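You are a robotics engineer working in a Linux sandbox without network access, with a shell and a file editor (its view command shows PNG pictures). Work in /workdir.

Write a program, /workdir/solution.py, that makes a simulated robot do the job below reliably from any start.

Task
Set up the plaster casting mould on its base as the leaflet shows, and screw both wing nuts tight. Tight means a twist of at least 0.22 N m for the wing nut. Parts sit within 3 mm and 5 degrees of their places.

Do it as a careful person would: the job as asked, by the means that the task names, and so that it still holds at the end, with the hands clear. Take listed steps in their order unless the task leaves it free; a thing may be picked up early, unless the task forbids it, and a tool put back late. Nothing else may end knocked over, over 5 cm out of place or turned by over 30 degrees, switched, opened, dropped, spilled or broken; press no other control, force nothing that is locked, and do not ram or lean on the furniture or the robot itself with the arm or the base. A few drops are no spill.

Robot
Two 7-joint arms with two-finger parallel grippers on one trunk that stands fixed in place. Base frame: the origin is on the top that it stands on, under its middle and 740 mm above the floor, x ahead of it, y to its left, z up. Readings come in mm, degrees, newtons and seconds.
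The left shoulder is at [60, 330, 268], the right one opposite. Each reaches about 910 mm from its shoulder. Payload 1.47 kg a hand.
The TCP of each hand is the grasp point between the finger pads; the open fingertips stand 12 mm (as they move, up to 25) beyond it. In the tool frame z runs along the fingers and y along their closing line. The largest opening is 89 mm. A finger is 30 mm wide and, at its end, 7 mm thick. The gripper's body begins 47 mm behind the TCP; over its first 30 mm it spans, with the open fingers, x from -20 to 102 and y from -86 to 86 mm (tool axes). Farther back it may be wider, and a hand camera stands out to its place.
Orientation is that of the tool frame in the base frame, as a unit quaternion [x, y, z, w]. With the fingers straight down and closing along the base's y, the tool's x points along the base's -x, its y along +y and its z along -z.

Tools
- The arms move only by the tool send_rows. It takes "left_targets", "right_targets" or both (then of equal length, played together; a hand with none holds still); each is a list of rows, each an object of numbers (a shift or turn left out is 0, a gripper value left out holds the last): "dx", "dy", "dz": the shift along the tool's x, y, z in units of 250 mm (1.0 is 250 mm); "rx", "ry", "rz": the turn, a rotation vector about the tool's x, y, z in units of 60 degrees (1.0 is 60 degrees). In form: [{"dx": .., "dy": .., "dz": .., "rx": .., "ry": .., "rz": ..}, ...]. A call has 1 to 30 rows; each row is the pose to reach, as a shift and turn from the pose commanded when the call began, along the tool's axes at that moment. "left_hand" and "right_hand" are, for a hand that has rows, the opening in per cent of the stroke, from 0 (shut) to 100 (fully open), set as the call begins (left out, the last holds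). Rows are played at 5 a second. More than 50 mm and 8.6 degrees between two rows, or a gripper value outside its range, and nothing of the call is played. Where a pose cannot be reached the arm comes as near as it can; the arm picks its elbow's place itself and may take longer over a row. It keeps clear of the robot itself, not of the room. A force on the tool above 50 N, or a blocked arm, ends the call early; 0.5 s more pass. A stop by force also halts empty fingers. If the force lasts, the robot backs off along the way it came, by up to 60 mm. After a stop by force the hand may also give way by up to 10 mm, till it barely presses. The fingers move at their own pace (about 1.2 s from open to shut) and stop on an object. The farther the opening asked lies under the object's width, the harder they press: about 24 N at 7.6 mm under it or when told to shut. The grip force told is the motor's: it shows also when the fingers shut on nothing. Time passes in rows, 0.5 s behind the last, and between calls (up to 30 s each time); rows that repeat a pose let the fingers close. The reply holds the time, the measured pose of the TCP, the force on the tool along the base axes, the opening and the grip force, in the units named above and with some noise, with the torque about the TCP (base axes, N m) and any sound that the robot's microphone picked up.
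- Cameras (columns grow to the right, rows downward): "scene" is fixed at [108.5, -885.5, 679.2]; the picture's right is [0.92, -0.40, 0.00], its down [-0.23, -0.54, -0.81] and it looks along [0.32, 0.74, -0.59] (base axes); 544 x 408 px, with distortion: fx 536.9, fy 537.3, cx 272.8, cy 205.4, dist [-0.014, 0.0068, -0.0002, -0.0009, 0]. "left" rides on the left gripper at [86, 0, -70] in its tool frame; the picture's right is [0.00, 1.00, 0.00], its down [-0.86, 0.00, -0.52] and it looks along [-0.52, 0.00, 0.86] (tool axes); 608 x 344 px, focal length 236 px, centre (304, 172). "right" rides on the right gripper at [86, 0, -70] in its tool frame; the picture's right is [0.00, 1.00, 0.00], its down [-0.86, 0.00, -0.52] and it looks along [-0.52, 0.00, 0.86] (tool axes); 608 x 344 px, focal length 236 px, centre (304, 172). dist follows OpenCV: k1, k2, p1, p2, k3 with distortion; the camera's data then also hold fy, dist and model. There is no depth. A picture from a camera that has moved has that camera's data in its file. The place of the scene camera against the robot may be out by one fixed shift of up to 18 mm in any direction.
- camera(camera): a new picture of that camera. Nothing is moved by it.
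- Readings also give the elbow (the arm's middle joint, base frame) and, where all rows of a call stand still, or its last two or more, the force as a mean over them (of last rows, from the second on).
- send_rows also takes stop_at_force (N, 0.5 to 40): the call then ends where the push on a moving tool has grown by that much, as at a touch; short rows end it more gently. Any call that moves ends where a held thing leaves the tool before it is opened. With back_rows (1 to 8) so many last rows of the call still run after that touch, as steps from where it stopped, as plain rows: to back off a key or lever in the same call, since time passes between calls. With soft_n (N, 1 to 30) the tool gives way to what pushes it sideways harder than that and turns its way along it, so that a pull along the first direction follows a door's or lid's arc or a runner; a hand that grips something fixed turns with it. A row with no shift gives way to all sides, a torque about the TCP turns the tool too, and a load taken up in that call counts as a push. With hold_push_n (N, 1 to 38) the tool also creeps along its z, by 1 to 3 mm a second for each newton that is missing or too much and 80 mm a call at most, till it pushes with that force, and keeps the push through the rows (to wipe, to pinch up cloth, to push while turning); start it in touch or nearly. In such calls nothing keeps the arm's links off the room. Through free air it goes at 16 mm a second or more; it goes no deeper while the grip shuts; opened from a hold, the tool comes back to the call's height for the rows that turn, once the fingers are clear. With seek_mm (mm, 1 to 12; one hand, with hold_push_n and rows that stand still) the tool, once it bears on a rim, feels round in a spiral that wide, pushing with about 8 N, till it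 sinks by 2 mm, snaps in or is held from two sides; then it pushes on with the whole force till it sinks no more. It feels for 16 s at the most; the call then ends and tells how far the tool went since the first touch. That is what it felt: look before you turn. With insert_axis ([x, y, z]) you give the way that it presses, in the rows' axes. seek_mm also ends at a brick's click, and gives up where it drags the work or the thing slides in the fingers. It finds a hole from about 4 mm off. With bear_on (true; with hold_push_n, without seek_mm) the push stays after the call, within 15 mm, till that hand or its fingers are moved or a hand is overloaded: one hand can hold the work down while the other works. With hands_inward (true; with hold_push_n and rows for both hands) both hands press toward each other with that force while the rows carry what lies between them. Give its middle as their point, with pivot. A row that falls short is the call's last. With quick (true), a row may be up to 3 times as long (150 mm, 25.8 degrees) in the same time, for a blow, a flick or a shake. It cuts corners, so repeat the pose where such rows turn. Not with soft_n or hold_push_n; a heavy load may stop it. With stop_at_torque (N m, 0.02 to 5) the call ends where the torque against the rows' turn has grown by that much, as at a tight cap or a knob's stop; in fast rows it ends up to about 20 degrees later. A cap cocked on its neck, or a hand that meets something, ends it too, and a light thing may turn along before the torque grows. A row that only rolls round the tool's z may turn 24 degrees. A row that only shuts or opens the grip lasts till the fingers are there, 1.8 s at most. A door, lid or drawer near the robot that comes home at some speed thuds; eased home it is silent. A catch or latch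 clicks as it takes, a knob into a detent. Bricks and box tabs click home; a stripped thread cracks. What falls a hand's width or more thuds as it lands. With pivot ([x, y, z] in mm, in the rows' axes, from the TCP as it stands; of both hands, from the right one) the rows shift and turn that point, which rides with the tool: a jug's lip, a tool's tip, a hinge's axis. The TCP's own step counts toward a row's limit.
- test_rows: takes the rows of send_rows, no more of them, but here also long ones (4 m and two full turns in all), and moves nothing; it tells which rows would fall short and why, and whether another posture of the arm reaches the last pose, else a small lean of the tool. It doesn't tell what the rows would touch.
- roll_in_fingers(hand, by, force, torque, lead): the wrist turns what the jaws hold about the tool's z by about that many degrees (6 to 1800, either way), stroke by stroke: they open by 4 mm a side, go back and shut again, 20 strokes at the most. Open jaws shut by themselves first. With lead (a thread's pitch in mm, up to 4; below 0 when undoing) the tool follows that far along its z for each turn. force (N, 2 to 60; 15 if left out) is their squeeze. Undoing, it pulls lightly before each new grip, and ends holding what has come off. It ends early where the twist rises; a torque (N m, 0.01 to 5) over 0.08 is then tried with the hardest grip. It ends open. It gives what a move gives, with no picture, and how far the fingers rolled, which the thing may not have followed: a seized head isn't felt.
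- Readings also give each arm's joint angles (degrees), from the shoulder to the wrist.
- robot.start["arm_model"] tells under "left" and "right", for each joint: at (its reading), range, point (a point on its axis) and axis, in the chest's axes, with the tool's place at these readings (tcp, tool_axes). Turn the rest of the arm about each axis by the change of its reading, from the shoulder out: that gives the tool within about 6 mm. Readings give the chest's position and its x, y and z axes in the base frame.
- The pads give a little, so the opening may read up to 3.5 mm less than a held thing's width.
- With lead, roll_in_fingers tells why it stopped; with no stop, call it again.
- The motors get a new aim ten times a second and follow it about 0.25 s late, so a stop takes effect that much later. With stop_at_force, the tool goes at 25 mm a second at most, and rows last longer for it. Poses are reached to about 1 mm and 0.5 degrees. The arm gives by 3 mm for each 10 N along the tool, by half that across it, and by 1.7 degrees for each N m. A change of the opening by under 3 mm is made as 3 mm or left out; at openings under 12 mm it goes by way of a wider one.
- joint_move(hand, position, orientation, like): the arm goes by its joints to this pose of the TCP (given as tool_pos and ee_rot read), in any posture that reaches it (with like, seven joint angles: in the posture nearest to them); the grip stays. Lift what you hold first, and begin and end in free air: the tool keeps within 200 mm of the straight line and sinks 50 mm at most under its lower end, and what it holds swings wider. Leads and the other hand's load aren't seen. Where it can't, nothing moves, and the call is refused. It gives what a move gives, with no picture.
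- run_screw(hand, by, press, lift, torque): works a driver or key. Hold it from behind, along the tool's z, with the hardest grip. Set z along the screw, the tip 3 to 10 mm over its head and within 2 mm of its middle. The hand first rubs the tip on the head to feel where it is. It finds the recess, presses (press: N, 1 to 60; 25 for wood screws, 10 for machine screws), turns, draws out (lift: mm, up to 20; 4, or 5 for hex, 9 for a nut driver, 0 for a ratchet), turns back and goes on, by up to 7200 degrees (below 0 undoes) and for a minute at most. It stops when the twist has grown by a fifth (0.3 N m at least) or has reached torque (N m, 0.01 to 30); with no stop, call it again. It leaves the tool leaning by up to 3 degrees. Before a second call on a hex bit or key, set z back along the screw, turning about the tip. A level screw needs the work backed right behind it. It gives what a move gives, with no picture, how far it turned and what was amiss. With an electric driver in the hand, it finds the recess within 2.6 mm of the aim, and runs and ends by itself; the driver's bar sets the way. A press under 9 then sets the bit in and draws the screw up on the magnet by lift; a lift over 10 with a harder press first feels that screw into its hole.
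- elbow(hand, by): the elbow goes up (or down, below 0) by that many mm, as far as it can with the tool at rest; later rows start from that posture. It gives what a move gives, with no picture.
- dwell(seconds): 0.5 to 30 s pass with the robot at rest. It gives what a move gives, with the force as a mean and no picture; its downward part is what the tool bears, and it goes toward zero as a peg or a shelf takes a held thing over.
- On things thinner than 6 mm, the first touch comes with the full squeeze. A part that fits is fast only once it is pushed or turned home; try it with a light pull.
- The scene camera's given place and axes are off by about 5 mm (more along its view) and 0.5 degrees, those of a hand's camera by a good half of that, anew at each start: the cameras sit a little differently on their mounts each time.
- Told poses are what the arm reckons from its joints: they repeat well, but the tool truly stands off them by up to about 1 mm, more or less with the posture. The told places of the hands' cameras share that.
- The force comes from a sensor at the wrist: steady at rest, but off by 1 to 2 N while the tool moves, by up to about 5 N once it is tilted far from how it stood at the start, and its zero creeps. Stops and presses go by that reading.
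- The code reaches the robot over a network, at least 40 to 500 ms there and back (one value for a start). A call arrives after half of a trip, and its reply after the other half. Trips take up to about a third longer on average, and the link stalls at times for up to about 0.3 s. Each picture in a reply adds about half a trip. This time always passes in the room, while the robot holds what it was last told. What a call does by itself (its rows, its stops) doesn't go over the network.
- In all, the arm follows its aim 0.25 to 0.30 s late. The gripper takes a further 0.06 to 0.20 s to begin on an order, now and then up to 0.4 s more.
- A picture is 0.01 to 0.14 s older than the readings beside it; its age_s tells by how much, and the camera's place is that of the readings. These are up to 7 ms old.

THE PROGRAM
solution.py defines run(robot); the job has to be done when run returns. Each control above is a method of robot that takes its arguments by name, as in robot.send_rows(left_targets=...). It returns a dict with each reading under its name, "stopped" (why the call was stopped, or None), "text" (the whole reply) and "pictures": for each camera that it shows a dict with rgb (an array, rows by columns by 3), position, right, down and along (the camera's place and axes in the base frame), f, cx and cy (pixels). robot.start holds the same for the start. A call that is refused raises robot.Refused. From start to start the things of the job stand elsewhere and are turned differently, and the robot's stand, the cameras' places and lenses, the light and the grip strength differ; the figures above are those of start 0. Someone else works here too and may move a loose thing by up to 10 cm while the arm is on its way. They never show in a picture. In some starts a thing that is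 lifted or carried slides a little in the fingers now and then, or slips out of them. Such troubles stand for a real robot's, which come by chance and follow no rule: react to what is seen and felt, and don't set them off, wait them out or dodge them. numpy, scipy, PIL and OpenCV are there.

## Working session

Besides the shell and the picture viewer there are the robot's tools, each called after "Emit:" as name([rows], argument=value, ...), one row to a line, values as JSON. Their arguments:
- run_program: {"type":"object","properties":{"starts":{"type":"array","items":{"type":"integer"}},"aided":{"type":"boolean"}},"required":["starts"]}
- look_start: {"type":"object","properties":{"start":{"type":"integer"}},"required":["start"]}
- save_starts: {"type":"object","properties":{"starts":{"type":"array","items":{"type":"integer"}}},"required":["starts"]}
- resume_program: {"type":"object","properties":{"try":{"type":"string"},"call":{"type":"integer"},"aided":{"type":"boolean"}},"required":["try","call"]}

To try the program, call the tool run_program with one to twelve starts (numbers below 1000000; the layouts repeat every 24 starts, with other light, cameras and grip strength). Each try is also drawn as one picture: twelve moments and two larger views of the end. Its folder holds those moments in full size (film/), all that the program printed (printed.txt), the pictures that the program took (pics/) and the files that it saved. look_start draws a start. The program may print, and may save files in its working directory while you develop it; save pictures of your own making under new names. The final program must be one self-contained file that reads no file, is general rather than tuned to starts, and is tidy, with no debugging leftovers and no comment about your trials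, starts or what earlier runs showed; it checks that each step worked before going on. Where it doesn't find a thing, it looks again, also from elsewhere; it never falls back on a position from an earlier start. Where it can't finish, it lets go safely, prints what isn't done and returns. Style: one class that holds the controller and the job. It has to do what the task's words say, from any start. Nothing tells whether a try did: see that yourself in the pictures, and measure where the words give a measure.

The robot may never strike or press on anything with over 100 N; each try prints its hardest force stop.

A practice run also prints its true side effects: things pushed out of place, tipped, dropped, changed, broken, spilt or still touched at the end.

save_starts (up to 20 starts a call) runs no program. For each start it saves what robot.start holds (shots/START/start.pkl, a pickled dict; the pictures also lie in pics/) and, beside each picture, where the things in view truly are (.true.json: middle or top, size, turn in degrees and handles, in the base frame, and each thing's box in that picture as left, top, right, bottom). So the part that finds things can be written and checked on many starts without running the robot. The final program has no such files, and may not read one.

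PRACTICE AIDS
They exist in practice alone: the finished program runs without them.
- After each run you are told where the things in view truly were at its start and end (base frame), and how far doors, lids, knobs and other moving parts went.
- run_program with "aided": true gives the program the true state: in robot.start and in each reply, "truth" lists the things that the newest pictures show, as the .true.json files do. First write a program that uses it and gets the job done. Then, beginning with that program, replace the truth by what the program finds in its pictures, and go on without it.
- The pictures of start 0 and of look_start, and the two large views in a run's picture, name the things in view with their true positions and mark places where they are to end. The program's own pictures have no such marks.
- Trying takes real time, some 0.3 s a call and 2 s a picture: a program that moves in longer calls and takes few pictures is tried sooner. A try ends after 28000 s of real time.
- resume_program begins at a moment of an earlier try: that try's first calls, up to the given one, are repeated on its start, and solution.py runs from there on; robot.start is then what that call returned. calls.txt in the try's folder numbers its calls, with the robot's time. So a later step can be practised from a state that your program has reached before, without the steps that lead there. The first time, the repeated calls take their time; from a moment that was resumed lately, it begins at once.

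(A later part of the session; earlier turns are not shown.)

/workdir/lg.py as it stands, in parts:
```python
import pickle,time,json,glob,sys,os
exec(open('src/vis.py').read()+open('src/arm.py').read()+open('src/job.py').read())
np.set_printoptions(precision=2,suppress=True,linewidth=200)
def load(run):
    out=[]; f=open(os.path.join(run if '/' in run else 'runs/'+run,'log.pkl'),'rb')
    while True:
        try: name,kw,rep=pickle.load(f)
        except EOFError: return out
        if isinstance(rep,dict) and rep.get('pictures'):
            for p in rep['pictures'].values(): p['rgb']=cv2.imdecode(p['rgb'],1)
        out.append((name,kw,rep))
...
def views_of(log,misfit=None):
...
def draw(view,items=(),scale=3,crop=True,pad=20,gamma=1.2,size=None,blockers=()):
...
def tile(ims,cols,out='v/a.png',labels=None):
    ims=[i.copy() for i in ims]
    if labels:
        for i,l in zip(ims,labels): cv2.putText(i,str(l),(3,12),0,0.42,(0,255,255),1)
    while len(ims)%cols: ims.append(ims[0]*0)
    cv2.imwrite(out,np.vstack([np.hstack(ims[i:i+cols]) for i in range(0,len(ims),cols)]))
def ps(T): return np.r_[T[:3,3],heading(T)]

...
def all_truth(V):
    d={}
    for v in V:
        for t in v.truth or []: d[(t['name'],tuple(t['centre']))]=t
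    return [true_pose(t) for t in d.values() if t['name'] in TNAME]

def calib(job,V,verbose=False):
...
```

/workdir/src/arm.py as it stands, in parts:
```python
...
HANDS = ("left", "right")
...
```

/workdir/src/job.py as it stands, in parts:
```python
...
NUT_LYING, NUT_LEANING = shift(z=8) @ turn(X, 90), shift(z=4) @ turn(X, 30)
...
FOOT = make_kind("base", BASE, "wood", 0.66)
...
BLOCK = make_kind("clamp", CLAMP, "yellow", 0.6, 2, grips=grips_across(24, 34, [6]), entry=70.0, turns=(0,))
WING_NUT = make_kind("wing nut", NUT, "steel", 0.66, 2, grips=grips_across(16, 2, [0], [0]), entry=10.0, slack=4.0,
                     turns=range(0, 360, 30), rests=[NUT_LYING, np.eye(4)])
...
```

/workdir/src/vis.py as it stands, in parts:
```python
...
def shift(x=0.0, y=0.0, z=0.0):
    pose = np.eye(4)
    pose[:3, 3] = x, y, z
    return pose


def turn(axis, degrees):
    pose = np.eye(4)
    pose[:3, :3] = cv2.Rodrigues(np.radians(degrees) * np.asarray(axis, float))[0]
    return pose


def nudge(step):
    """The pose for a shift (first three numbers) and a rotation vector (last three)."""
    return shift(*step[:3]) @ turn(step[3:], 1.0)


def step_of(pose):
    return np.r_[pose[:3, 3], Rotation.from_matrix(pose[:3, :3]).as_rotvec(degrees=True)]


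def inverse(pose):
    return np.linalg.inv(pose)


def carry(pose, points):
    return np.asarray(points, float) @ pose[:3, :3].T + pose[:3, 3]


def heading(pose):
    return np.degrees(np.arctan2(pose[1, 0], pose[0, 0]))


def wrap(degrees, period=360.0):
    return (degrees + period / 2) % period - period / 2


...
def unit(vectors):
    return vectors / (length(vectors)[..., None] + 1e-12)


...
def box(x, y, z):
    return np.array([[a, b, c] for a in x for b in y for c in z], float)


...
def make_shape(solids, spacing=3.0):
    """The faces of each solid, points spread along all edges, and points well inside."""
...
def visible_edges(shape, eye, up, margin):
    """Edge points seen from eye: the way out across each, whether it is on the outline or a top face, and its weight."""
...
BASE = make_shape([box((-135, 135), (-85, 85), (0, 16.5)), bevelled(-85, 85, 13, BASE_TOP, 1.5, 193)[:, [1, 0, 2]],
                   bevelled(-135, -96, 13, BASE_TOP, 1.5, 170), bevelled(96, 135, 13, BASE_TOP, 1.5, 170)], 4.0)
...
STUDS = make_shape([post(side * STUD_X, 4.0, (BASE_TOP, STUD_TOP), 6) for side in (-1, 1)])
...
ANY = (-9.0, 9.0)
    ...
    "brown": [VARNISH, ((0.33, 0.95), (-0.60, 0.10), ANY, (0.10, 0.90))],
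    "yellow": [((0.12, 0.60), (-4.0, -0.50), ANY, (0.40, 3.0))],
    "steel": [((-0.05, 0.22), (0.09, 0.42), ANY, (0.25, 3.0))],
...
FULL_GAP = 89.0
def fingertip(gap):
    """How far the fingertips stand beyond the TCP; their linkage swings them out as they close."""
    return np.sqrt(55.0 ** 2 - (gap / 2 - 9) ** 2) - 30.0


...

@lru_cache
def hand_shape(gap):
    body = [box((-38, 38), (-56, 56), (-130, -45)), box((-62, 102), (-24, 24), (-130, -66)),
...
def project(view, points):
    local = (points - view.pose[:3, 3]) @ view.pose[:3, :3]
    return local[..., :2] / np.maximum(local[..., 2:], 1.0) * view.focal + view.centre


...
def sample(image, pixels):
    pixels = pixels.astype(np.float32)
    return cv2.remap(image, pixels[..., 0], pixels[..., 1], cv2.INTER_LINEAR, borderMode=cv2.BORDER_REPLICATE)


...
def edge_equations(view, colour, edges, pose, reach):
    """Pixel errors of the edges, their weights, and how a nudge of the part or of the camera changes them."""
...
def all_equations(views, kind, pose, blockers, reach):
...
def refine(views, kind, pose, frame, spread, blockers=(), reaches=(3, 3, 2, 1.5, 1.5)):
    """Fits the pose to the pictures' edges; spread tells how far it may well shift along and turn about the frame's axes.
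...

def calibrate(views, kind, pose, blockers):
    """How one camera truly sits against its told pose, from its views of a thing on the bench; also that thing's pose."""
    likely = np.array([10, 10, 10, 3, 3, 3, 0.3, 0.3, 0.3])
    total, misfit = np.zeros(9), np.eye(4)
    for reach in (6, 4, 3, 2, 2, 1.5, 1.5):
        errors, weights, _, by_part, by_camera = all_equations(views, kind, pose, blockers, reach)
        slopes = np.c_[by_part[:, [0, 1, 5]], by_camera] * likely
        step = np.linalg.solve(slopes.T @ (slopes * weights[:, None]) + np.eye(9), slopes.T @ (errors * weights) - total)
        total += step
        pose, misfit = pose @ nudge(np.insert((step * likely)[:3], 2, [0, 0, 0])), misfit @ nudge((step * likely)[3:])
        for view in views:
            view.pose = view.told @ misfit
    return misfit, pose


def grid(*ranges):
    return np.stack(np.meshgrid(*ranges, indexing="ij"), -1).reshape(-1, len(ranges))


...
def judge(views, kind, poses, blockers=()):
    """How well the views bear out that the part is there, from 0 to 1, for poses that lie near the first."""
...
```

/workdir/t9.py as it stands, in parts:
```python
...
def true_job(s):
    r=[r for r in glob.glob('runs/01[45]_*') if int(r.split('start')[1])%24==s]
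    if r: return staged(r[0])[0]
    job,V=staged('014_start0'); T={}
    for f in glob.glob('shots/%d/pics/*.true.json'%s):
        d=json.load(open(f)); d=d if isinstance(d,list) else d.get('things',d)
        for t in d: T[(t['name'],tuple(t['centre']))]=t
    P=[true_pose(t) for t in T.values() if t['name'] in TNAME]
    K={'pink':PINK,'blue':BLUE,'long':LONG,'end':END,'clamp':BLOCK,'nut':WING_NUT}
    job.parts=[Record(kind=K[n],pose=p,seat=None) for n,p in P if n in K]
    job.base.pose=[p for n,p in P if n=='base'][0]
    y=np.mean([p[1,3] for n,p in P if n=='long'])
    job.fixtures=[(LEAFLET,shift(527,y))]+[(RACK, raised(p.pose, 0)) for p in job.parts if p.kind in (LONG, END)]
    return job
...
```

```bash
cd /workdir && grep -A3 -m4 "TAKE clamp" runs/025_start1/log.txt | cut -c1-150 | head -12;  grep -A3 "TAKE clamp" runs/025_start12/log.txt | cut -c1-150 | sed -n 5,10p; grep -A60 -m1 "TAKE wing" runs/025_start5/log.txt | cut -c1-130; cat > t33.py <<'EOF'
from lg import *
for run in sorted(glob.glob('runs/025*')):
    log=load(run)[:60]; job,V=views_of(log); V=V[:12]; B=calib(job,V)
    print(run,ps(B['left']),ps(B['right']))
    for h in HANDS: print('   ',h,step_of(job.misfit[h]),[round(heading(v.tool)) for v in V if v.hand==h])
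EOF
python t33.py
```

```text
TAKE clamp right grip [ 6.  0. 59.  0. -0.  0.] gap 46 cost 7.0
#198 find clamp [ 358.6 -412.2    0.   147.9] tilt0 0.46 [0.43 0.42]
#203 find clamp [ 358.5 -412.2   -0.   147.6] tilt0 0.81 [0.79 0.45]
TAKE clamp right grip [ 6.  0. 59.  0. -0.  0.] gap 46 cost 7.0
#206 find clamp [ 358.7 -412.    -0.   147.8] tilt0 0.47 [0.35 0.35]
#211 find clamp [ 358.7 -412.4   -0.   147.7] tilt0 0.81 [0.79 0.48]
TAKE clamp right grip [ 6.  0. 59.  0. -0.  0.] gap 46 cost 7.0
#214 find clamp [ 358.7 -412.1   -0.   147.7] tilt0 0.46 [0.35 0.27]
#219 find clamp [ 358.5 -411.9   -0.   147.8] tilt0 0.81 [0.8  0.47]
TAKE clamp right grip [ 6.  0. 59.  0. -0.  0.] gap 46 cost 7.0
#222 find clamp [ 358.5 -412.3   -0.   147.9] tilt0 0.46 [0.24 0.23]
#227 find clamp [ 358.6 -412.2   -0.   147.7] tilt0 0.81 [0.8  0.48]
--
TAKE clamp right grip [ 6.  0. 59.  0. -0.  0.] gap 46 cost 5.6
#226 find clamp [ 467.3 -253.8   -0.   162.8] tilt0 0.42 [0.38 0.25]
#231 find clamp [ 437.  -244.5   -0.   -17. ] tilt0 0.80 [0.8  0.46]
TAKE clamp right grip [ 6.  0. 59.  0. -0.  0.] gap 46 cost 5.6
#234    follow [ 467.5 -253.8   -0.   162.7] 0.16 clamp [0.88 0.78 0.72]
TAKE wing nut right grip [ -0.  22.  15. -91. -91. -52.] gap 58 cost 16.9
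#242    follow [ 376.  -122.1    8.  -156.3] 0.00 wing nut [0.96 0.9  0.64]
#244    follow [ 376.1 -122.     8.  -156.1] 0.02 wing nut [0.8  0.51 0.41]
#250 held [ 0.4 -0.6 -1.  -0.  -0.1  0.4]
#252 held [-0.   0.1 -0.  -0.   0.  -0.4]
TAKE wing nut right grip [ -0.  18.  15. -69.  69.  69.] gap 58 cost 7.4
#259    follow [303.1  79.9   8.  -46.7] 0.04 wing nut [0.82 0.76 0.48]
#261    follow [302.9  79.9   8.  -49.9] 0.04 wing nut [0.71 0.64 0.42]
Setback: the grip on the wing nut failed
TAKE wing nut left grip [ -0.  18.  15. -69.  69.  69.] gap 58 cost 7.6
#270 find wing nut [322.3 195.4   0.   46.3] tilt0 0.61 [0.5  0.39]
#275 find wing nut [324.6  88.    8.   99.3] tilt90 0.63 [0.54 0.48]
#289 find wing nut [259.1 247.4   0.   91.5] tilt0 0.57 [0.56 0.55]
#303 find wing nut [339.1 381.7   8.   76.8] tilt90 0.65 [0.61 0.59]
Setback: the wing nut is not to be seen
TAKE wing nut right grip [ -0.  18.  15. -69. -69. -69.] gap 49 cost 10.0
#306    follow [481.3 -53.3   8.   47.1] 0.00 wing nut [0.86 0.8  0.48]
#308    follow [481.5 -53.6   8.   47.3] 0.00 wing nut [0.81 0.75 0.42]
#314 held [ 1.2 -0.4 -0.8  0.   0.5  0.4]
#316 held [ 0.  -0.2 -0.  -0.   0.   0.5]
TAKE wing nut left grip [ -0.  18.  15. -69.  69.  69.] gap 58 cost 7.9
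#324    follow [ 236.3    9.9    8.  -134.5] -0.00 wing nut [0.82 0.76 0.44]
#326 find wing nut [ 235.1    9.6    8.  -138.1] tilt90 0.50 [0.47 0.43]
#332 find wing nut [ 233.9    7.9    8.  -139. ] tilt90 0.79 [0.58 0.51]
TAKE wing nut left grip [ -0.  18.  15. -69.  69.  69.] gap 58 cost 8.4
#335    follow [ 235.8    9.3    8.  -135.4] -0.00 wing nut [0.85 0.79 0.46]
#337 find wing nut [ 235.1    9.2    8.  -137.1] tilt90 0.47 [0.43 0.42]
#343 find wing nut [ 234.9    8.     8.  -136.6] tilt90 0.83 [0.57 0.43]
TAKE wing nut left grip [ -0.  18.  15. -69.  69.  69.] gap 58 cost 7.2
#346    follow [ 236.1    9.3    8.  -135.9] -0.00 wing nut [0.84 0.78 0.47]
#348 find wing nut [ 235.1    9.6    8.  -138.4] tilt90 0.52 [0.46 0.45]
#354 find wing nut [ 235.4    9.1    8.  -135.7] tilt90 0.84 [0.58 0.53]
TAKE wing nut left grip [ -0.  18.  15. -69.  69.  69.] gap 58 cost 7.0
#357    follow [ 236.     9.8    8.  -134.6] 0.00 wing nut [0.83 0.78 0.46]
#359 find wing nut [ 235.1    9.4    8.  -138. ] tilt90 0.50 [0.44 0.4 ]
#365 find wing nut [ 237.    11.4    8.  -127. ] tilt90 0.80 [0.56 0.46]
TAKE wing nut left grip [ -0.  18.  15. -69.  69.  69.] gap 58 cost 6.6
#368    follow [ 236.5   10.     8.  -133.6] 0.01 wing nut [0.85 0.8  0.46]
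#370 find wing nut [334.1  89.9   0.   11.2] tilt0 0.48 [0.46 0.43]
#376 find wing nut [ 235.1    8.2    8.  -137. ] tilt90 0.83 [0.61 0.58]
Setback: no grip brings the wing nut to its place
TAKE wing nut left grip [ -0.  18.  15. -69.  69.  69.] gap 58 cost 7.4
#379    follow [ 235.8    9.7    8.  -135.2] -0.00 wing nut [0.83 0.77 0.45]
#381 find wing nut [ 235.2    9.2    8.  -138.2] tilt90 0.51 [0.46 0.41]
#387 find wing nut [ 235.7    9.4    8.  -134.4] tilt90 0.84 [0.57 0.54]
TAKE wing nut left grip [ -0.  18.  15. -69.  69.  69.] gap 58 cost 6.7
#390    follow [ 236.    10.1    8.  -134.6] -0.00 wing nut [0.84 0.78 0.47]
#392 find wing nut [ 234.7    8.9    8.  -139. ] tilt90 0.50 [0.46 0.43]
#398 find wing nut [ 236.9   10.8    8.  -128.5] tilt90 0.83 [0.56 0.54]
TAKE wing nut left grip [ -0.  18.  15. -69.  69.  69.] gap 58 cost 6.6
#401    follow [ 236.4   10.2    8.  -134. ] 0.02 wing nut [0.84 0.78 0.47]
#403 find wing nut [ 234.9    9.1    8.  -138.2] tilt90 0.48 [0.45 0.44]
#409 find wing nut [ 234.6    8.2    8.  -137.4] tilt90 0.82 [0.57 0.57]
TAKE wing nut left grip [ -0.  18.  15. -69.  69.  69.] gap 58 cost 7.6
#412    follow [ 235.8    9.5    8.  -135.3] 0.00 wing nut [0.84 0.78 0.44]
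#414 find wing nut [333.7  89.2  -0.   -0.4] tilt0 0.48 [0.47 0.41]
#420 find wing nut [ 234.5    8.     8.  -136.7] tilt90 0.82 [0.57 0.49]
TAKE wing nut left grip [ -0.  18.  15. -69.  69.  69.] gap 58 cost 7.3
#423    follow [ 235.8    9.5    8.  -135.6] -0.01 wing nut [0.82 0.76 0.46]
#425 find wing nut [334.3  89.7   0.   -0.1] tilt0 0.50 [0.47 0.44]
#431 find wing nut [ 236.     9.     8.  -134.1] tilt90 0.83 [0.58 0.42]
runs/025_start1 [ 208.59 -117.43    0.     13.75] [ 209.43 -117.33   -0.     13.81]
    left [-0.59  1.61  4.74 -0.19 -0.02  0.19] [0, -90, 40, -76, 14, 84]
    right [-1.05 -1.32 -4.76 -0.06 -0.02  0.08] [-30, 0, -70, -76, 14, 104]
runs/025_start12 [ 238.11 -118.16   -0.     85.07] [ 239.04 -118.41   -0.     85.16]
    left [-1.36  1.69 -1.54  0.19 -0.35 -0.2 ] [0, -90, 40, -5, 85, 175]
    right [ 2.3   3.06 -1.34  0.14 -0.01 -0.11] [-30, 0, -70, -5, 85, 175]
runs/025_start5 [ 235.49 -199.73   -0.     92.2 ] [ 234.29 -201.09   -0.     92.08]
    left [ 0.43 -0.39 -3.09  0.12  0.03  0.11] [0, -90, 40, -68, 92, -178]
    right [-0.99 -0.76  1.46  0.25 -0.16 -0.05] [-30, 0, -70, 2, 92, -178]
runs/025_start8 [ 272.6  -284.     -0.     88.99] [ 273.89 -286.49   -0.     89.52]
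    left [ 0.1   2.3  -0.81 -0.06 -0.17 -0.15] [0, -90, 40, -40, 160, 179]
    right [ 0.75  1.25  3.99  0.22 -0.36 -0.34] [-30, 0, -70, -1, 89, 159]
```

```bash
cd /workdir && cat > t34.py <<'EOF'
from lg import *
ims=[];lab=[]
def grab(run,items):
    log=load(run); job,V=views_of(log); calib(job,V[:12]); W={v.n:v for v in V}
    for n,kind,pose in items:
        v=W[n]; v.pose=v.told@job.misfit[v.hand]
        ims.append(draw(v,[(kind.shape,pose)],size=(400,330),pad=25)); lab.append('%s %d %.2f'%(run,n,judge([v],kind,[pose])[0]))
grab('025_start1',[(198,BLOCK,shift(358.6,-412.2)@turn(Z,147.9))])
grab('025_start12',[(226,BLOCK,shift(467.3,-253.8)@turn(Z,162.8))])
N=lambda x,y,a: shift(x,y)@turn(Z,a)@NUT_LYING
grab('025_start5',[(324,WING_NUT,N(236.3,9.9,-134.5)),(326,WING_NUT,N(235.1,9.6,-138.1)),(259,WING_NUT,N(303.1,79.9,-46.7)),(261,WING_NUT,N(302.9,79.9,-49.9))])
tile(ims,3,labels=lab)
EOF
python t34.py
```

```text
(no output)
```

View /workdir/v/a.png

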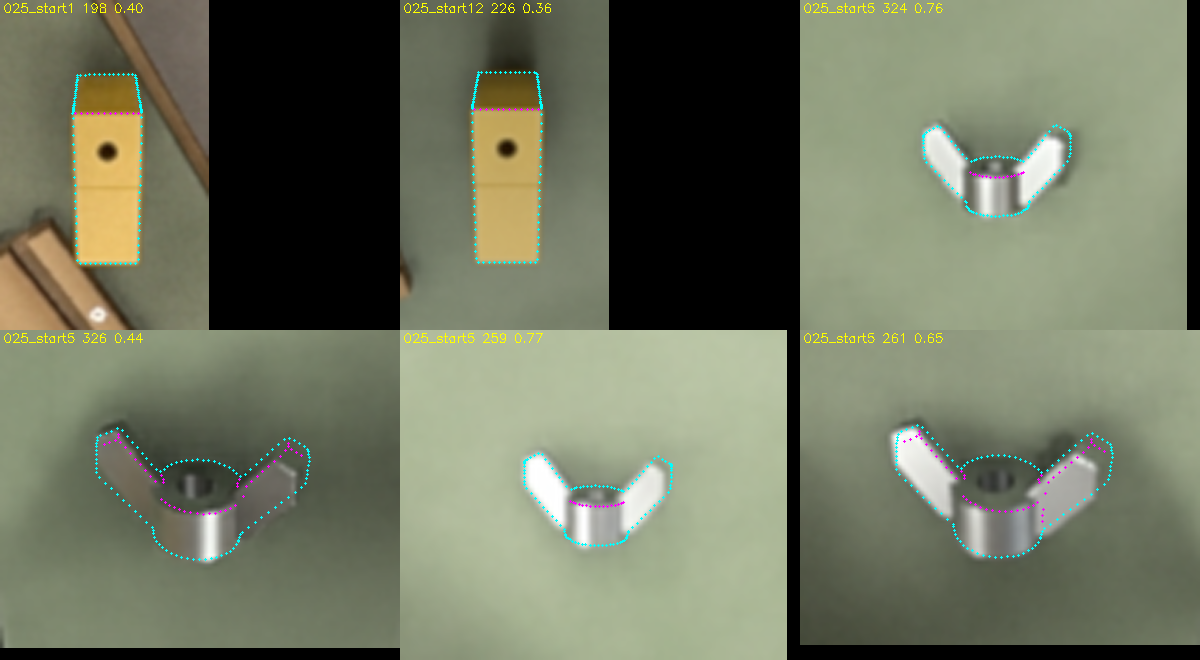

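```bash
cd /workdir && cat > t35.py <<'EOF'
from lg import *
def trace(run,a,b,hand):
    n=0
    for name,kw,rep in load(run)[1:]:
        if isinstance(rep,str): continue
        n+=1
        if a<=n<=b:
            if name=='camera': print(n,'cam',[(t['name'],t['centre'],t['yaw'],t['tilt']) for t in rep['truth'] if 'nut' in t['name']])
            else:
                R=Rotation.from_quat(rep[hand+'_ee_rot']).as_matrix()
                print(n,name,rep[hand+'_tool_pos'],'tilt %.0f camx_z %.2f'%(np.degrees(np.arccos(-R[2,2])),R[2,0]),rep[hand+'_finger_gap'],rep[hand+'_wrist_force'],rep['stopped'])
if __name__=='__main__': trace(sys.argv[1],int(sys.argv[2]),int(sys.argv[3]),sys.argv[4])
EOF
python t35.py 025_start5 246 265 right | cut -c1-170;python t35.py 025_start5 310 324 right | cut -c1-170
cat > t36.py <<'EOF'
from lg import *
ims=[]
for run in ['025_start8','025_start5']:
    log=load(run)[:60]; job,V=views_of(log); V=V[:12]; calib(job,V)
    for v in (V[0],V[4]):
        gap=88.8; tip=fingertip(gap)
        for side in (-1,1):
            sh=make_shape([box((-15,15),side*np.array([gap/2,gap/2+7]),(tip-30,tip))],1.5); v.blockers=[]
            ims.append(draw(v,[(sh,v.tool)],size=(300,400),pad=14,gamma=2.2))
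tile(ims,4)
EOF
python t36.py
```

```text
246 send_rows [370.3, -108.3, 29.8] tilt 30 camx_z -0.50 58.4 [0.4, 1.4, -0.3] None
247 send_rows [370.4, -108.4, 29.9] tilt 30 camx_z -0.50 36.0 [0.6, 1.2, 0.0] None
248 send_rows [369.5, -108.9, 209.6] tilt 30 camx_z -0.50 36.0 [0.5, 1.4, -0.8] None
249 joint_move [291.0, 74.0, 209.4] tilt 30 camx_z -0.50 36.0 [-1.0, 0.0, 0.3] None
250 cam [('wing nut', [489.0, -59.0, 8.0], 47.0, 90), ('wing nut', [294.0, 77.0, 188.0], -45.0, 90)]
251 send_rows [291.1, 72.7, 90.0] tilt 30 camx_z -0.49 36.0 [-1.0, 0.2, 0.7] None
252 cam [('wing nut', [489.0, -59.0, 8.0], 47.0, 90), ('wing nut', [294.0, 76.0, 67.0], -45.0, 90)]
253 send_rows [291.3, 72.7, 54.1] tilt 30 camx_z -0.50 36.0 [-1.1, 0.0, 0.4] None
254 send_rows [291.4, 72.7, 30.0] tilt 30 camx_z -0.50 36.0 [-1.1, 0.2, 0.9] stopped in row 19 (right hand): the force on the tool changed by as much as was asked; the co
255 send_rows [291.4, 72.7, 30.0] tilt 30 camx_z -0.50 50.2 [-0.9, 0.2, 0.4] None
256 send_rows [291.5, 72.7, 210.9] tilt 30 camx_z -0.49 50.2 [-1.1, 0.1, 0.7] None
257 send_rows [291.1, 72.9, 210.4] tilt 30 camx_z -0.50 58.1 [-1.1, 0.2, 0.3] None
258 joint_move [291.6, 73.1, 209.6] tilt 0 camx_z -0.00 58.1 [0.0, 0.4, 0.5] None
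259 cam [('wing nut', [489.0, -59.0, 8.0], 47.0, 90), ('wing nut', [296.0, 74.0, 8.0], -45.0, 90)]
260 send_rows [292.1, 69.5, 60.8] tilt 0 camx_z 0.00 58.1 [0.0, 0.1, 0.4] None
261 cam [('wing nut', [489.0, -59.0, 8.0], 47.0, 90), ('wing nut', [296.0, 74.0, 8.0], -45.0, 90)]
262 send_rows [291.7, 70.4, 61.1] tilt 0 camx_z -0.00 58.1 [-0.1, 0.3, 0.5] None
263 send_rows [291.5, 70.3, 26.5] tilt 0 camx_z -0.00 58.1 [-0.1, 0.5, 0.5] None
264 send_rows [293.7, 73.0, 32.5] tilt 0 camx_z -0.01 15.2 [0.4, 0.8, 10.5] None
265 send_rows [293.5, 72.6, 32.6] tilt 0 camx_z -0.01 57.8 [0.0, 0.2, 0.4] None
310 send_rows [492.7, -63.9, 26.5] tilt 0 camx_z 0.00 48.8 [0.0, 0.4, 0.7] None
311 send_rows [492.6, -63.9, 26.7] tilt 0 camx_z 0.00 36.0 [-0.2, 0.4, 0.8] None
312 send_rows [492.1, -63.9, 210.1] tilt 0 camx_z 0.00 36.0 [-0.2, 0.3, -0.1] None
313 joint_move [227.4, 20.5, 209.9] tilt 0 camx_z -0.00 36.0 [-0.2, 0.3, 0.1] None
314 cam [('wing nut', [231.0, 17.0, 191.0], -135.0, 90), ('wing nut', [334.0, 90.0, 7.0], -81.0, 121)]
315 send_rows [226.1, 20.6, 86.2] tilt 1 camx_z -0.01 36.0 [-0.3, 0.4, 0.3] None
316 cam [('wing nut', [230.0, 17.0, 68.0], -135.0, 89), ('wing nut', [334.0, 90.0, 7.0], -81.0, 121)]
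317 send_rows [226.5, 21.1, 50.9] tilt 1 camx_z -0.01 36.0 [-0.3, 0.3, 0.0] None
318 send_rows [226.4, 21.0, 27.0] tilt 1 camx_z -0.01 36.0 [-0.3, 0.3, 0.5] stopped in row 19 (right hand): the force on the tool changed by as much as was asked; the com
319 send_rows [226.5, 21.0, 26.9] tilt 1 camx_z -0.01 49.5 [-0.3, 0.2, 0.2] None
320 send_rows [225.9, 20.6, 209.9] tilt 1 camx_z -0.01 49.5 [-0.3, 0.3, -0.1] None
321 send_rows [226.0, 20.7, 209.9] tilt 1 camx_z -0.01 49.5 [-0.4, 0.3, 0.0] None
322 joint_move [285.0, -719.8, 330.2] tilt 0 camx_z -0.00 49.5 [0.0, 0.4, 0.1] None
323 joint_move [284.7, -720.1, 330.3] tilt 0 camx_z -0.00 49.5 [0.0, 0.4, 0.3] None
324 cam [('wing nut', [228.0, 16.0, 8.0], -135.0, 90), ('wing nut', [334.0, 90.0, 7.0], -81.0, 121)]
```

View /workdir/v/a.png

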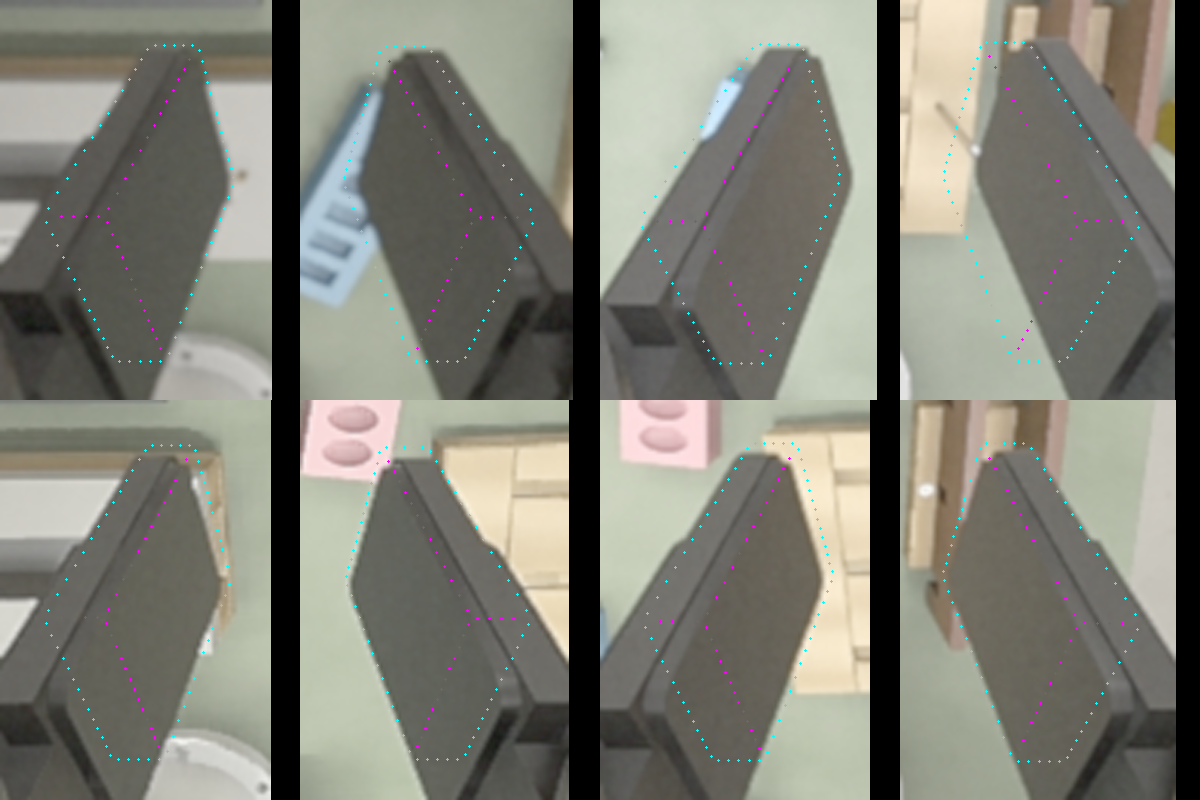

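```bash
cd /workdir && cat > t37.py <<'EOF'
from lg import *
def fedges(gap):
    tip=fingertip(gap); g=gap/2; out=[]
    for side in (-1,1):
        for k,(a,b,ac) in enumerate([((-15,g,tip-26),(-15,g,tip-4),(0,-1,0)),((-11,g,tip),(11,g,tip),(0,0,1)),((15,g+7,tip-9),(15,g+7,tip-2),(0,1,0)),((15,g+3,tip),(15,g+6,tip),(0,0,1)),((15,g+13,tip-30),(15,g+13,tip-15),(0,1,0))]):
            out.append((k,side,np.linspace(a,b,8)*(1,side,1),unit(np.subtract(b,a)*(1,side,1)),np.array(ac)*(1,side,1)))
    return out
R=[]
for run in sorted(glob.glob('runs/01[45]_*')+glob.glob('runs/025*')):
    log=load(run)[:45]; job,V=views_of(log); V=V[:12]; calib(job,V)
    for h in HANDS:
        W=[v for v in V if v.hand==h]; row=[]
        for k,side,p,along,ac in fedges(88.8):
            e=[]
            for v in W:
                eye=carry(inverse(v.tool),v.pose[:3,3]); across=unit(np.cross(along,p-eye)); across*=np.sign(across@ac)[:,None]
                err,w,_,bp,_=edge_equations(v,'wood',(p,across,np.ones(8,bool),np.zeros(8,bool),np.ones(8)),v.tool,5)
                e+=list((err/(bp[:,:3]@ac))[w>0.02])
            row.append(np.median(e) if e else np.nan)
        R.append(row)
    print(run[5:],np.array(R[-2]).round(1),np.array(R[-1]).round(1))
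R=np.array(R); S=(R[:,:5]+R[:,5:])/2
print('mean',np.nanmedian(S,0),'sd',np.nanstd(S,0),'asym',np.nanmedian(R[:,:5]-R[:,5:],0)/2,np.nanstd(R[:,:5]-R[:,5:],0)/2)
log=load('025_start1'); job,V=views_of(log); W={v.n:v for v in V}
for run,n,p in (('025_start1',198,shift(358.6,-412.2)@turn(Z,147.9)),('025_start12',226,shift(467.3,-253.8)@turn(Z,162.8))):
    job,V=views_of(load(run)[:n+3]); v=[v for v in V if v.n==n][0]
    px=project(v,carry(p,[[10,0,54],[30,0,54],[40,5,54],[-14,0,25]]))
    print([sample(np.float32(t),px[None])[0] for t in v.tones])
EOF
python t37.py 2>&1 | tail -12
```

```text
015_start38 [-0.2 -1.3  0.8 -1.  -0.3 -0.5 -1.8  1.2 -1.  -0.1] [-1.2 -3.   1.5 -1.3 -0.2  0.5 -0.1  0.  -1.4  0. ]
015_start42 [-0.2 -1.2  1.  -0.7  0.2 -1.2 -2.9  1.6 -0.7  0. ] [ 1.4  1.5 -0.9 -1.4  0.  -0.2  1.   nan -0.8  0. ]
015_start43 [-0.  -1.7  0.4 -1.9  0.1 -0.4 -2.   0.8 -1.7  0.3] [-0.5 -2.4  1.2 -0.9 -0.2 -0.6 -2.3  1.1 -1.3 -0.1]
015_start44 [-0.2 -1.7  0.9 -1.4  0.  -0.7 -2.3  1.3 -1.4 -0.4] [-0.2 -1.7  0.7 -1.8  0.1 -0.5 -2.5  1.  -1.7  0.1]
015_start46 [ 0.8  0.1 -0.3 -1.5 -0.  -1.4  nan  0.5 -0.4 -0.2] [-0.6 -2.   1.2 -0.8  0.1 -0.2 -1.3  0.8 -1.1 -0.3]
025_start1 [-0.   0.1  1.1  0.3  0.1 -0.4 -0.6  nan  0.7  0.1] [ 0.6 -0.1 -0.2 -1.5  0.3 -0.9 -3.   1.2 -2.  -0.1]
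025_start12 [ 0.7 -0.5 -0.2 -2.1 -0.2 -1.5 -0.5  0.3 -1.9 -0.2] [-0.1 -2.1  0.6 -2.2 -0.3 -0.1 -2.   0.5 -2.2  0.3]
025_start5 [-0.6 -3.   1.  -2.3  0.3  0.2 -1.3  0.2 -2.4  0.1] [-0.6 -2.7  1.2 -1.8 -0.1 -0.1 -1.2  0.5 -1.5 -0.2]
025_start8 [ 0.2 -0.   0.5 -0.4 -0.2 -1.5 -0.9  nan -0.4  0.2] [-0.6  0.6 -1.7 -0.6 -0.4  0.   0.1  1.  -1.5  0.4]
mean [-0.33 -1.59  0.76 -1.28  0.  ] sd [0.3  0.84 0.43 0.6  0.14] asym [ 0.16  0.03 -0.08 -0.04 -0.  ] [0.5  0.64 0.45 0.2  0.16]
[array([0.24, 0.24, 0.24, 0.3 ], dtype=float32), array([-0.46, -0.42, -0.42, -1.04], dtype=float32), array([-0.34, -0.3 , -0.3 , -0.88], dtype=float32), array([1.87, 1.93, 1.97, 0.9 ], dtype=float32)]
[array([0.25, 0.24, 0.24, 0.31], dtype=float32), array([-0.44, -0.37, -0.37, -0.98], dtype=float32), array([-0.32, -0.25, -0.25, -0.83], dtype=float32), array([1.58, 1.64, 1.65, 0.74], dtype=float32)]
```

```bash
cd /workdir && python - <<'EOF'
s=open('src/vis.py').read()
a=s.index('def calibrate'); b=s.index('def grid')
s=s[:a]+'''def finger_equations(view, reach):
    """The same equations for the outline of the open fingers' ends, whose place on the tool is known."""
    edges = visible_edges(FINGER_ENDS, carry(inverse(view.tool), view.pose[:3, 3]), np.zeros(3), 0.8)
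    chosen = edges[2] & (edges[0][:, 2] > fingertip(FULL_GAP) - np.where(edges[0][:, 0] > 0, 10, 27))
    return edge_equations(view, "bench", [values[chosen] for values in edges], view.tool, reach)


def calibrate(views, kind, pose, blockers):
    """How one camera truly sits against its told pose, from its views of the open fingers and of a thing on the bench.

    Also gives that thing's pose."""
    likely = np.array([10, 10, 1, 0.01, 0.01, 10, 3, 3, 3, 0.3, 0.3, 0.3])
    total, misfit = np.zeros(12), np.eye(4)
    for reach in (6, 6, 5, 4, 3, 2, 2, 1.5, 1.5):
        errors, weights, _, by_part, by_camera = map(np.concatenate, zip(*(finger_equations(view, 2 * reach) for view in views)))
        equations = [(errors, weights, _, 0 * by_part, by_camera), all_equations(views, kind, pose, blockers, reach)]
        errors, weights, _, by_part, by_camera = map(np.concatenate, zip(*equations))
        slopes = np.c_[by_part, by_camera] * likely
        step = np.linalg.solve(slopes.T @ (slopes * weights[:, None]) + np.eye(12), slopes.T @ (errors * weights) - total)
        total += step
        pose, misfit = pose @ nudge((step * likely)[:6]), misfit @ nudge((step * likely)[6:])
        for view in views:
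            view.pose = view.told @ misfit
    return misfit, pose


'''+s[b:]
s=s.replace('''@lru_cache
def hand_shape''','''FINGER_ENDS = make_shape([box((-14.7, 15), side * (FULL_GAP / 2 + np.array([0.2, 7.6])), (-30, fingertip(FULL_GAP) - 1.4))
                          for side in (-1, 1)], 1.0)


@lru_cache
def hand_shape''')
s=s.replace('''"yellow": [((0.12, 0.60), (-4.0, -0.50), ANY, (0.40, 3.0))],''','''"yellow": [((0.12, 0.60), (-4.0, -0.50), ANY, (0.40, 3.0)), ((0.12, 0.40), (-0.60, -0.25), ANY, (1.2, 3.0))],''')
open('src/vis.py','w').write(s)
EOF
cat > t38.py <<'EOF'
from lg import *
for run in sorted(glob.glob('runs/01[45]_*')+glob.glob('runs/025*'))[int(sys.argv[1])::2]:
    log=load(run)[:45]; job,V=views_of(log); V=V[:12]; B=calib(job,V)
    t=[p for n,p in all_truth(V) if n=='base'][0]
    res=[]
    for h in HANDS:
        e,w,*_=map(np.concatenate,zip(*(finger_equations(v,3) for v in V if v.hand==h)))
        res.append('%.2f/%.2f'%(np.sqrt((e*e*w).sum()/w.sum()),w.mean()))
    print(run[5:],(ps(B['left'])-ps(t))[:3].round(1),(ps(B['right'])-ps(t))[:3].round(1),'dyaw %.2f'%wrap(heading(B['left'])-heading(B['right'])),*[step_of(job.misfit[h]).round(1) for h in HANDS],*res)
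EOF
(python t38.py 0 > v/o0.txt 2>&1 &); python t38.py 1 > v/o1.txt 2>&1; sleep 4; cat v/o0.txt v/o1.txt | sed -E 's/ +/ /g'
```

```text
014_start0 [-1. -0.2 0.2] [-0.4 0.5 0.3] dyaw 0.14 [-0.5 2.8 5.3 0. 0.2 -0.1] [-0.7 -0.3 -0.3 0. -0.1 -0.2] 0.28/0.38 0.19/0.49
014_start17 [-0. -1.3 1. ] [-0. -0.7 0.7] dyaw -0.11 [ 1.2 -1.9 -1.4 0.1 -0. -0.1] [-0.6 2. -2.1 0.2 -0.2 0.4] 0.25/0.42 0.26/0.45
015_start25 [0.5 0.2 0.3] [-0.3 0.1 0.3] dyaw 0.25 [ 0.6 0.9 -5.8 0.1 0.1 -0.2] [-2.4 -2.4 0.2 -0.1 0.3 -0. ] 0.24/0.43 0.23/0.44
015_start29 [-0.9 0.5 0. ] [0.4 0.9 0.2] dyaw 0.03 [-0. 1.9 -2.8 -0. -0.3 -0.4] [0.5 1.9 0.6 0.1 0.1 0.3] 0.26/0.39 0.28/0.43
015_start34 [ 0.1 -0.4 0.6] [-1. 0.4 -0.2] dyaw -0.09 [-0.5 1.1 -2.1 0.1 -0.3 0.1] [ 1.2 0.8 -1.5 0.2 -0.3 0.1] 0.26/0.40 0.23/0.47
015_start42 [-0.9 0.9 -0.1] [-0.1 2. 0.9] dyaw -0.09 [ 1.4 0.6 -1.2 0.5 0.2 0. ] [-3. -3.9 -0.3 -0. 0.1 -0.1] 0.23/0.41 0.22/0.46
015_start44 [-0.4 -0.6 0. ] [ 0.6 -0.1 -0.1] dyaw -0.09 [ 3.9 -0.3 3.7 -0. -0.2 -0. ] [-2.5 -2.5 4. -0.3 0.5 -0.1] 0.23/0.46 0.24/0.46
025_start1 [-0.6 0.4 0.2] [0.3 0.7 0.4] dyaw 0.03 [-2. 3.4 5. -0. 0.2 0.3] [-2.1 -1.7 -5.3 -0.1 0.1 0.1] 0.27/0.43 0.29/0.42
025_start5 [ 0.5 0.3 -0.1] [-0.7 -1. 0.1] dyaw 0.21 [ 1. -1.2 -3.1 -0. -0.1 0.1] [-0.4 -0.9 1.4 0.2 -0.3 -0. ] 0.24/0.46 0.26/0.44
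014_start15 [0.5 0.6 0.8] [ 1.1 -0. 0.9] dyaw -0.12 [-2.5 -0.6 -2. -0.2 0.2 0.2] [ 1.5 -0.2 2.7 -0.1 -0.4 0. ] 0.27/0.40 0.22/0.45
014_start8 [-0.3 -0.6 0.4] [-0.9 0.3 0.3] dyaw 0.04 [-1. 3.1 -0.8 -0. -0.1 -0.2] [-2.6 2.2 4.8 0. -0.4 0.2] 0.23/0.40 0.23/0.45
015_start27 [ 0.3 -0.3 0.3] [ 0.1 -1.4 0. ] dyaw 0.02 [ 1.9 2. -1.3 -0.2 0.2 0.1] [-0.9 -0.7 -1.4 -0.1 -0.3 0.3] 0.21/0.44 0.26/0.44
015_start30 [1.1 0.2 0.5] [ 0.3 -0.4 0.5] dyaw 0.09 [-0.9 -2.3 -3.2 -0.3 0.3 0.4] [ 2.3 2.3 -3. 0. -0.1 0. ] 0.25/0.41 0.25/0.44
015_start38 [-0.2 -0.1 0.4] [-0.6 -0.1 0.3] dyaw -0.16 [-0.6 1.6 0.2 0.1 -0.2 -0.4] [ 1.4 0.7 0.6 -0.1 0.1 -0.1] 0.25/0.42 0.23/0.44
015_start43 [ 1.1 -0.7 0.1] [ 0.8 -0.8 -0.4] dyaw 0.01 [-1.1 0.8 -2.1 -0.1 -0.2 -0.1] [ 1.8 -0.2 -3.6 0. -0.1 0. ] 0.25/0.45 0.23/0.44
015_start46 [-0.1 0.9 0. ] [0.8 0.9 0.4] dyaw 0.03 [-3.1 -0.6 -6.1 0.2 0.4 0. ] [-2.2 0.8 -1.9 0.2 -0.1 -0.1] 0.21/0.44 0.23/0.45
025_start12 [ 0.1 0.8 -0.4] [1. 0.7 0. ] dyaw 0.00 [-2.9 1.4 -1.1 0.2 -0.1 -0.1] [ 2.3 2.4 -1.5 0. -0. -0.1] 0.23/0.44 0.24/0.43
025_start8 [-0.3 -0.4 0.5] [-0.3 -1.3 0.9] dyaw -0.08 [-1. 3.2 -0.9 0. -0.1 -0.2] [-2.7 2.2 3.8 0.1 -0.2 0.1] 0.24/0.39 0.44/0.28
```

```bash
cd /workdir && python - <<'EOF'
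s=open('src/vis.py').read()
s=s.replace('''    for reach in (6, 6, 5, 4, 3, 2, 2, 1.5, 1.5):
        errors, weights, _, by_part, by_camera = map(np.concatenate, zip(*(finger_equations(view, 2 * reach) for view in views)))
        equations = [(errors, weights, _, 0 * by_part, by_camera), all_equations(views, kind, pose, blockers, reach)]
        errors, weights, _, by_part, by_camera = map(np.concatenate, zip(*equations))
''','''    for finger_reach, reach in ((14, 0), (12, 0), (8, 0), (5, 0), (4, 6), (3, 4), (3, 3), (2, 2), (2, 2), (2, 1.5), (2, 1.5)):
        equations = [finger_equations(view, finger_reach) for view in views]
        if reach:
            equations.append(all_equations(views, kind, pose, blockers, reach))
        errors, weights, _, by_part, by_camera = map(np.concatenate, zip(*equations))
''')
s=s.replace('''    return edge_equations(view, "bench", [values[chosen] for values in edges], view.tool, reach)
''','''    *fit, by_part, by_camera = edge_equations(view, "bench", [values[chosen] for values in edges], view.tool, reach)
    return *fit, 0 * by_part, by_camera
''')
open('src/vis.py','w').write(s)
EOF
(python t38.py 0 > v/o0.txt 2>&1 &); python t38.py 1 > v/o1.txt 2>&1; sleep 4; cat v/o0.txt v/o1.txt | sed -E 's/ +/ /g' | awk '{print $1,$(NF-1),$NF}' | tr '\n' ';'; grep -h start8 v/o?.txt| sed -E 's/ +/ /g'
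```

```text
014_start0 0.28/0.38 0.19/0.49;014_start17 0.26/0.41 0.26/0.45;015_start25 0.24/0.43 0.24/0.44;015_start29 0.26/0.38 0.29/0.42;015_start34 0.27/0.39 0.23/0.47;015_start42 0.23/0.40 0.26/0.44;015_start44 0.26/0.44 0.24/0.46;025_start1 0.26/0.43 0.31/0.41;025_start5 0.24/0.46 0.27/0.44;014_start15 0.27/0.40 0.21/0.45;014_start8 0.22/0.40 0.23/0.45;015_start27 0.21/0.44 0.29/0.42;015_start30 0.27/0.40 0.27/0.43;015_start38 0.24/0.42 0.23/0.44;015_start43 0.25/0.45 0.23/0.44;015_start46 0.22/0.43 0.23/0.45;025_start12 0.24/0.44 0.24/0.43;025_start8 0.24/0.39 0.49/0.24;014_start8 [-0.3 -0.6 0.5] [-0.9 0.3 0.3] dyaw 0.03 [-1. 3.1 -0.8 -0. -0.1 -0.2] [-2.6 2.1 4.8 0. -0.4 0.2] 0.22/0.40 0.23/0.45
025_start8 [-0.3 -0.4 0.5] [-0.4 -0.8 1.2] dyaw -0.13 [-1. 3.2 -0.9 0. -0.1 -0.2] [-2.3 2.1 3.5 0.1 -0.3 0.1] 0.24/0.39 0.49/0.24
```

```bash
cd /workdir && cat > t39.py <<'EOF'
from lg import *
log=load('025_start8')[:45]; job,V=views_of(log); V=V[:12]; B=calib(job,V)
job.misfit['right']=nudge(np.array([-2.6,2.1,4.8,0,-.4,.2])); ims=[]
for v in V:
    if v.hand=='right':
        v.pose=v.told@job.misfit['right']
        e,w,*_=finger_equations(v,3); p,q=refine([v],FOOT,B['left'],B['left'],(10,10,5,1,1,10),[(STUDS,B['left'])],(6,4,3,2,1.5))
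        print(v.n,ps(v.tool),'%.2f/%.2f'%(np.sqrt((e*e*w).sum()/w.sum()),w.mean()),step_of(inverse(B['left'])@p),q,log[v.i][2]['pictures']['right'].get('age_s'),log[v.i-1][2]['right_joint angles'])
        ims.append(draw(v,[(BASE,B['left']),(FINGER_ENDS,v.tool)],1,False))
tile(ims,2)
EOF
python t39.py
```

```text
10 [ 207.93 -182.39  304.36  -29.82] 0.25/0.47 [ 0.46  0.55 -1.25 -0.09  0.15 -0.04] 0.6713746735731589 0.04 [64.1, -56.8, 2.5, 148.6, -17.7, 90.2, 95.6]
12 [ 403.46 -250.53  304.79   -0.04] 0.32/0.41 [ 1.19  1.26 -0.67  0.2  -0.21 -0.15] 0.5615336285559913 0.045 [15.4, -40.5, 0.4, 145.3, -6.0, 56.2, 18.3]
14 [ 317.28 -406.4   303.98  -70.07] 0.28/0.41 [ 1.05  0.18 -0.82 -0.26 -0.48 -0.13] 0.647667939532871 0.035 [-2.4, -51.5, 1.0, 148.4, -18.3, 76.0, 71.8]
16 [ 256.38 -287.53  169.79   -0.81] 0.33/0.40 [ 0.62  0.84 -0.1  -0.   -0.25 -0.09] 0.6554691152953586 0.05 [14.6, -73.0, 0.5, 176.3, -2.3, 67.3, 16.3]
19 [ 273.26 -304.49  169.78   89.08] 0.25/0.44 [ 0.53  0.73 -0.49  0.09  0.28 -0.05] 0.6162017129903532 0.048 [-1.9, -54.0, -1.0, 168.0, 9.9, 66.8, -95.6]
22 [ 289.42 -292.83  170.07  159.28] 0.30/0.35 [ 0.5   0.28  0.06  0.2   0.08 -0.08] 0.6252998329560575 0.023 [5.3, -38.3, -0.2, 158.5, 4.5, 68.8, -156.1]
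```

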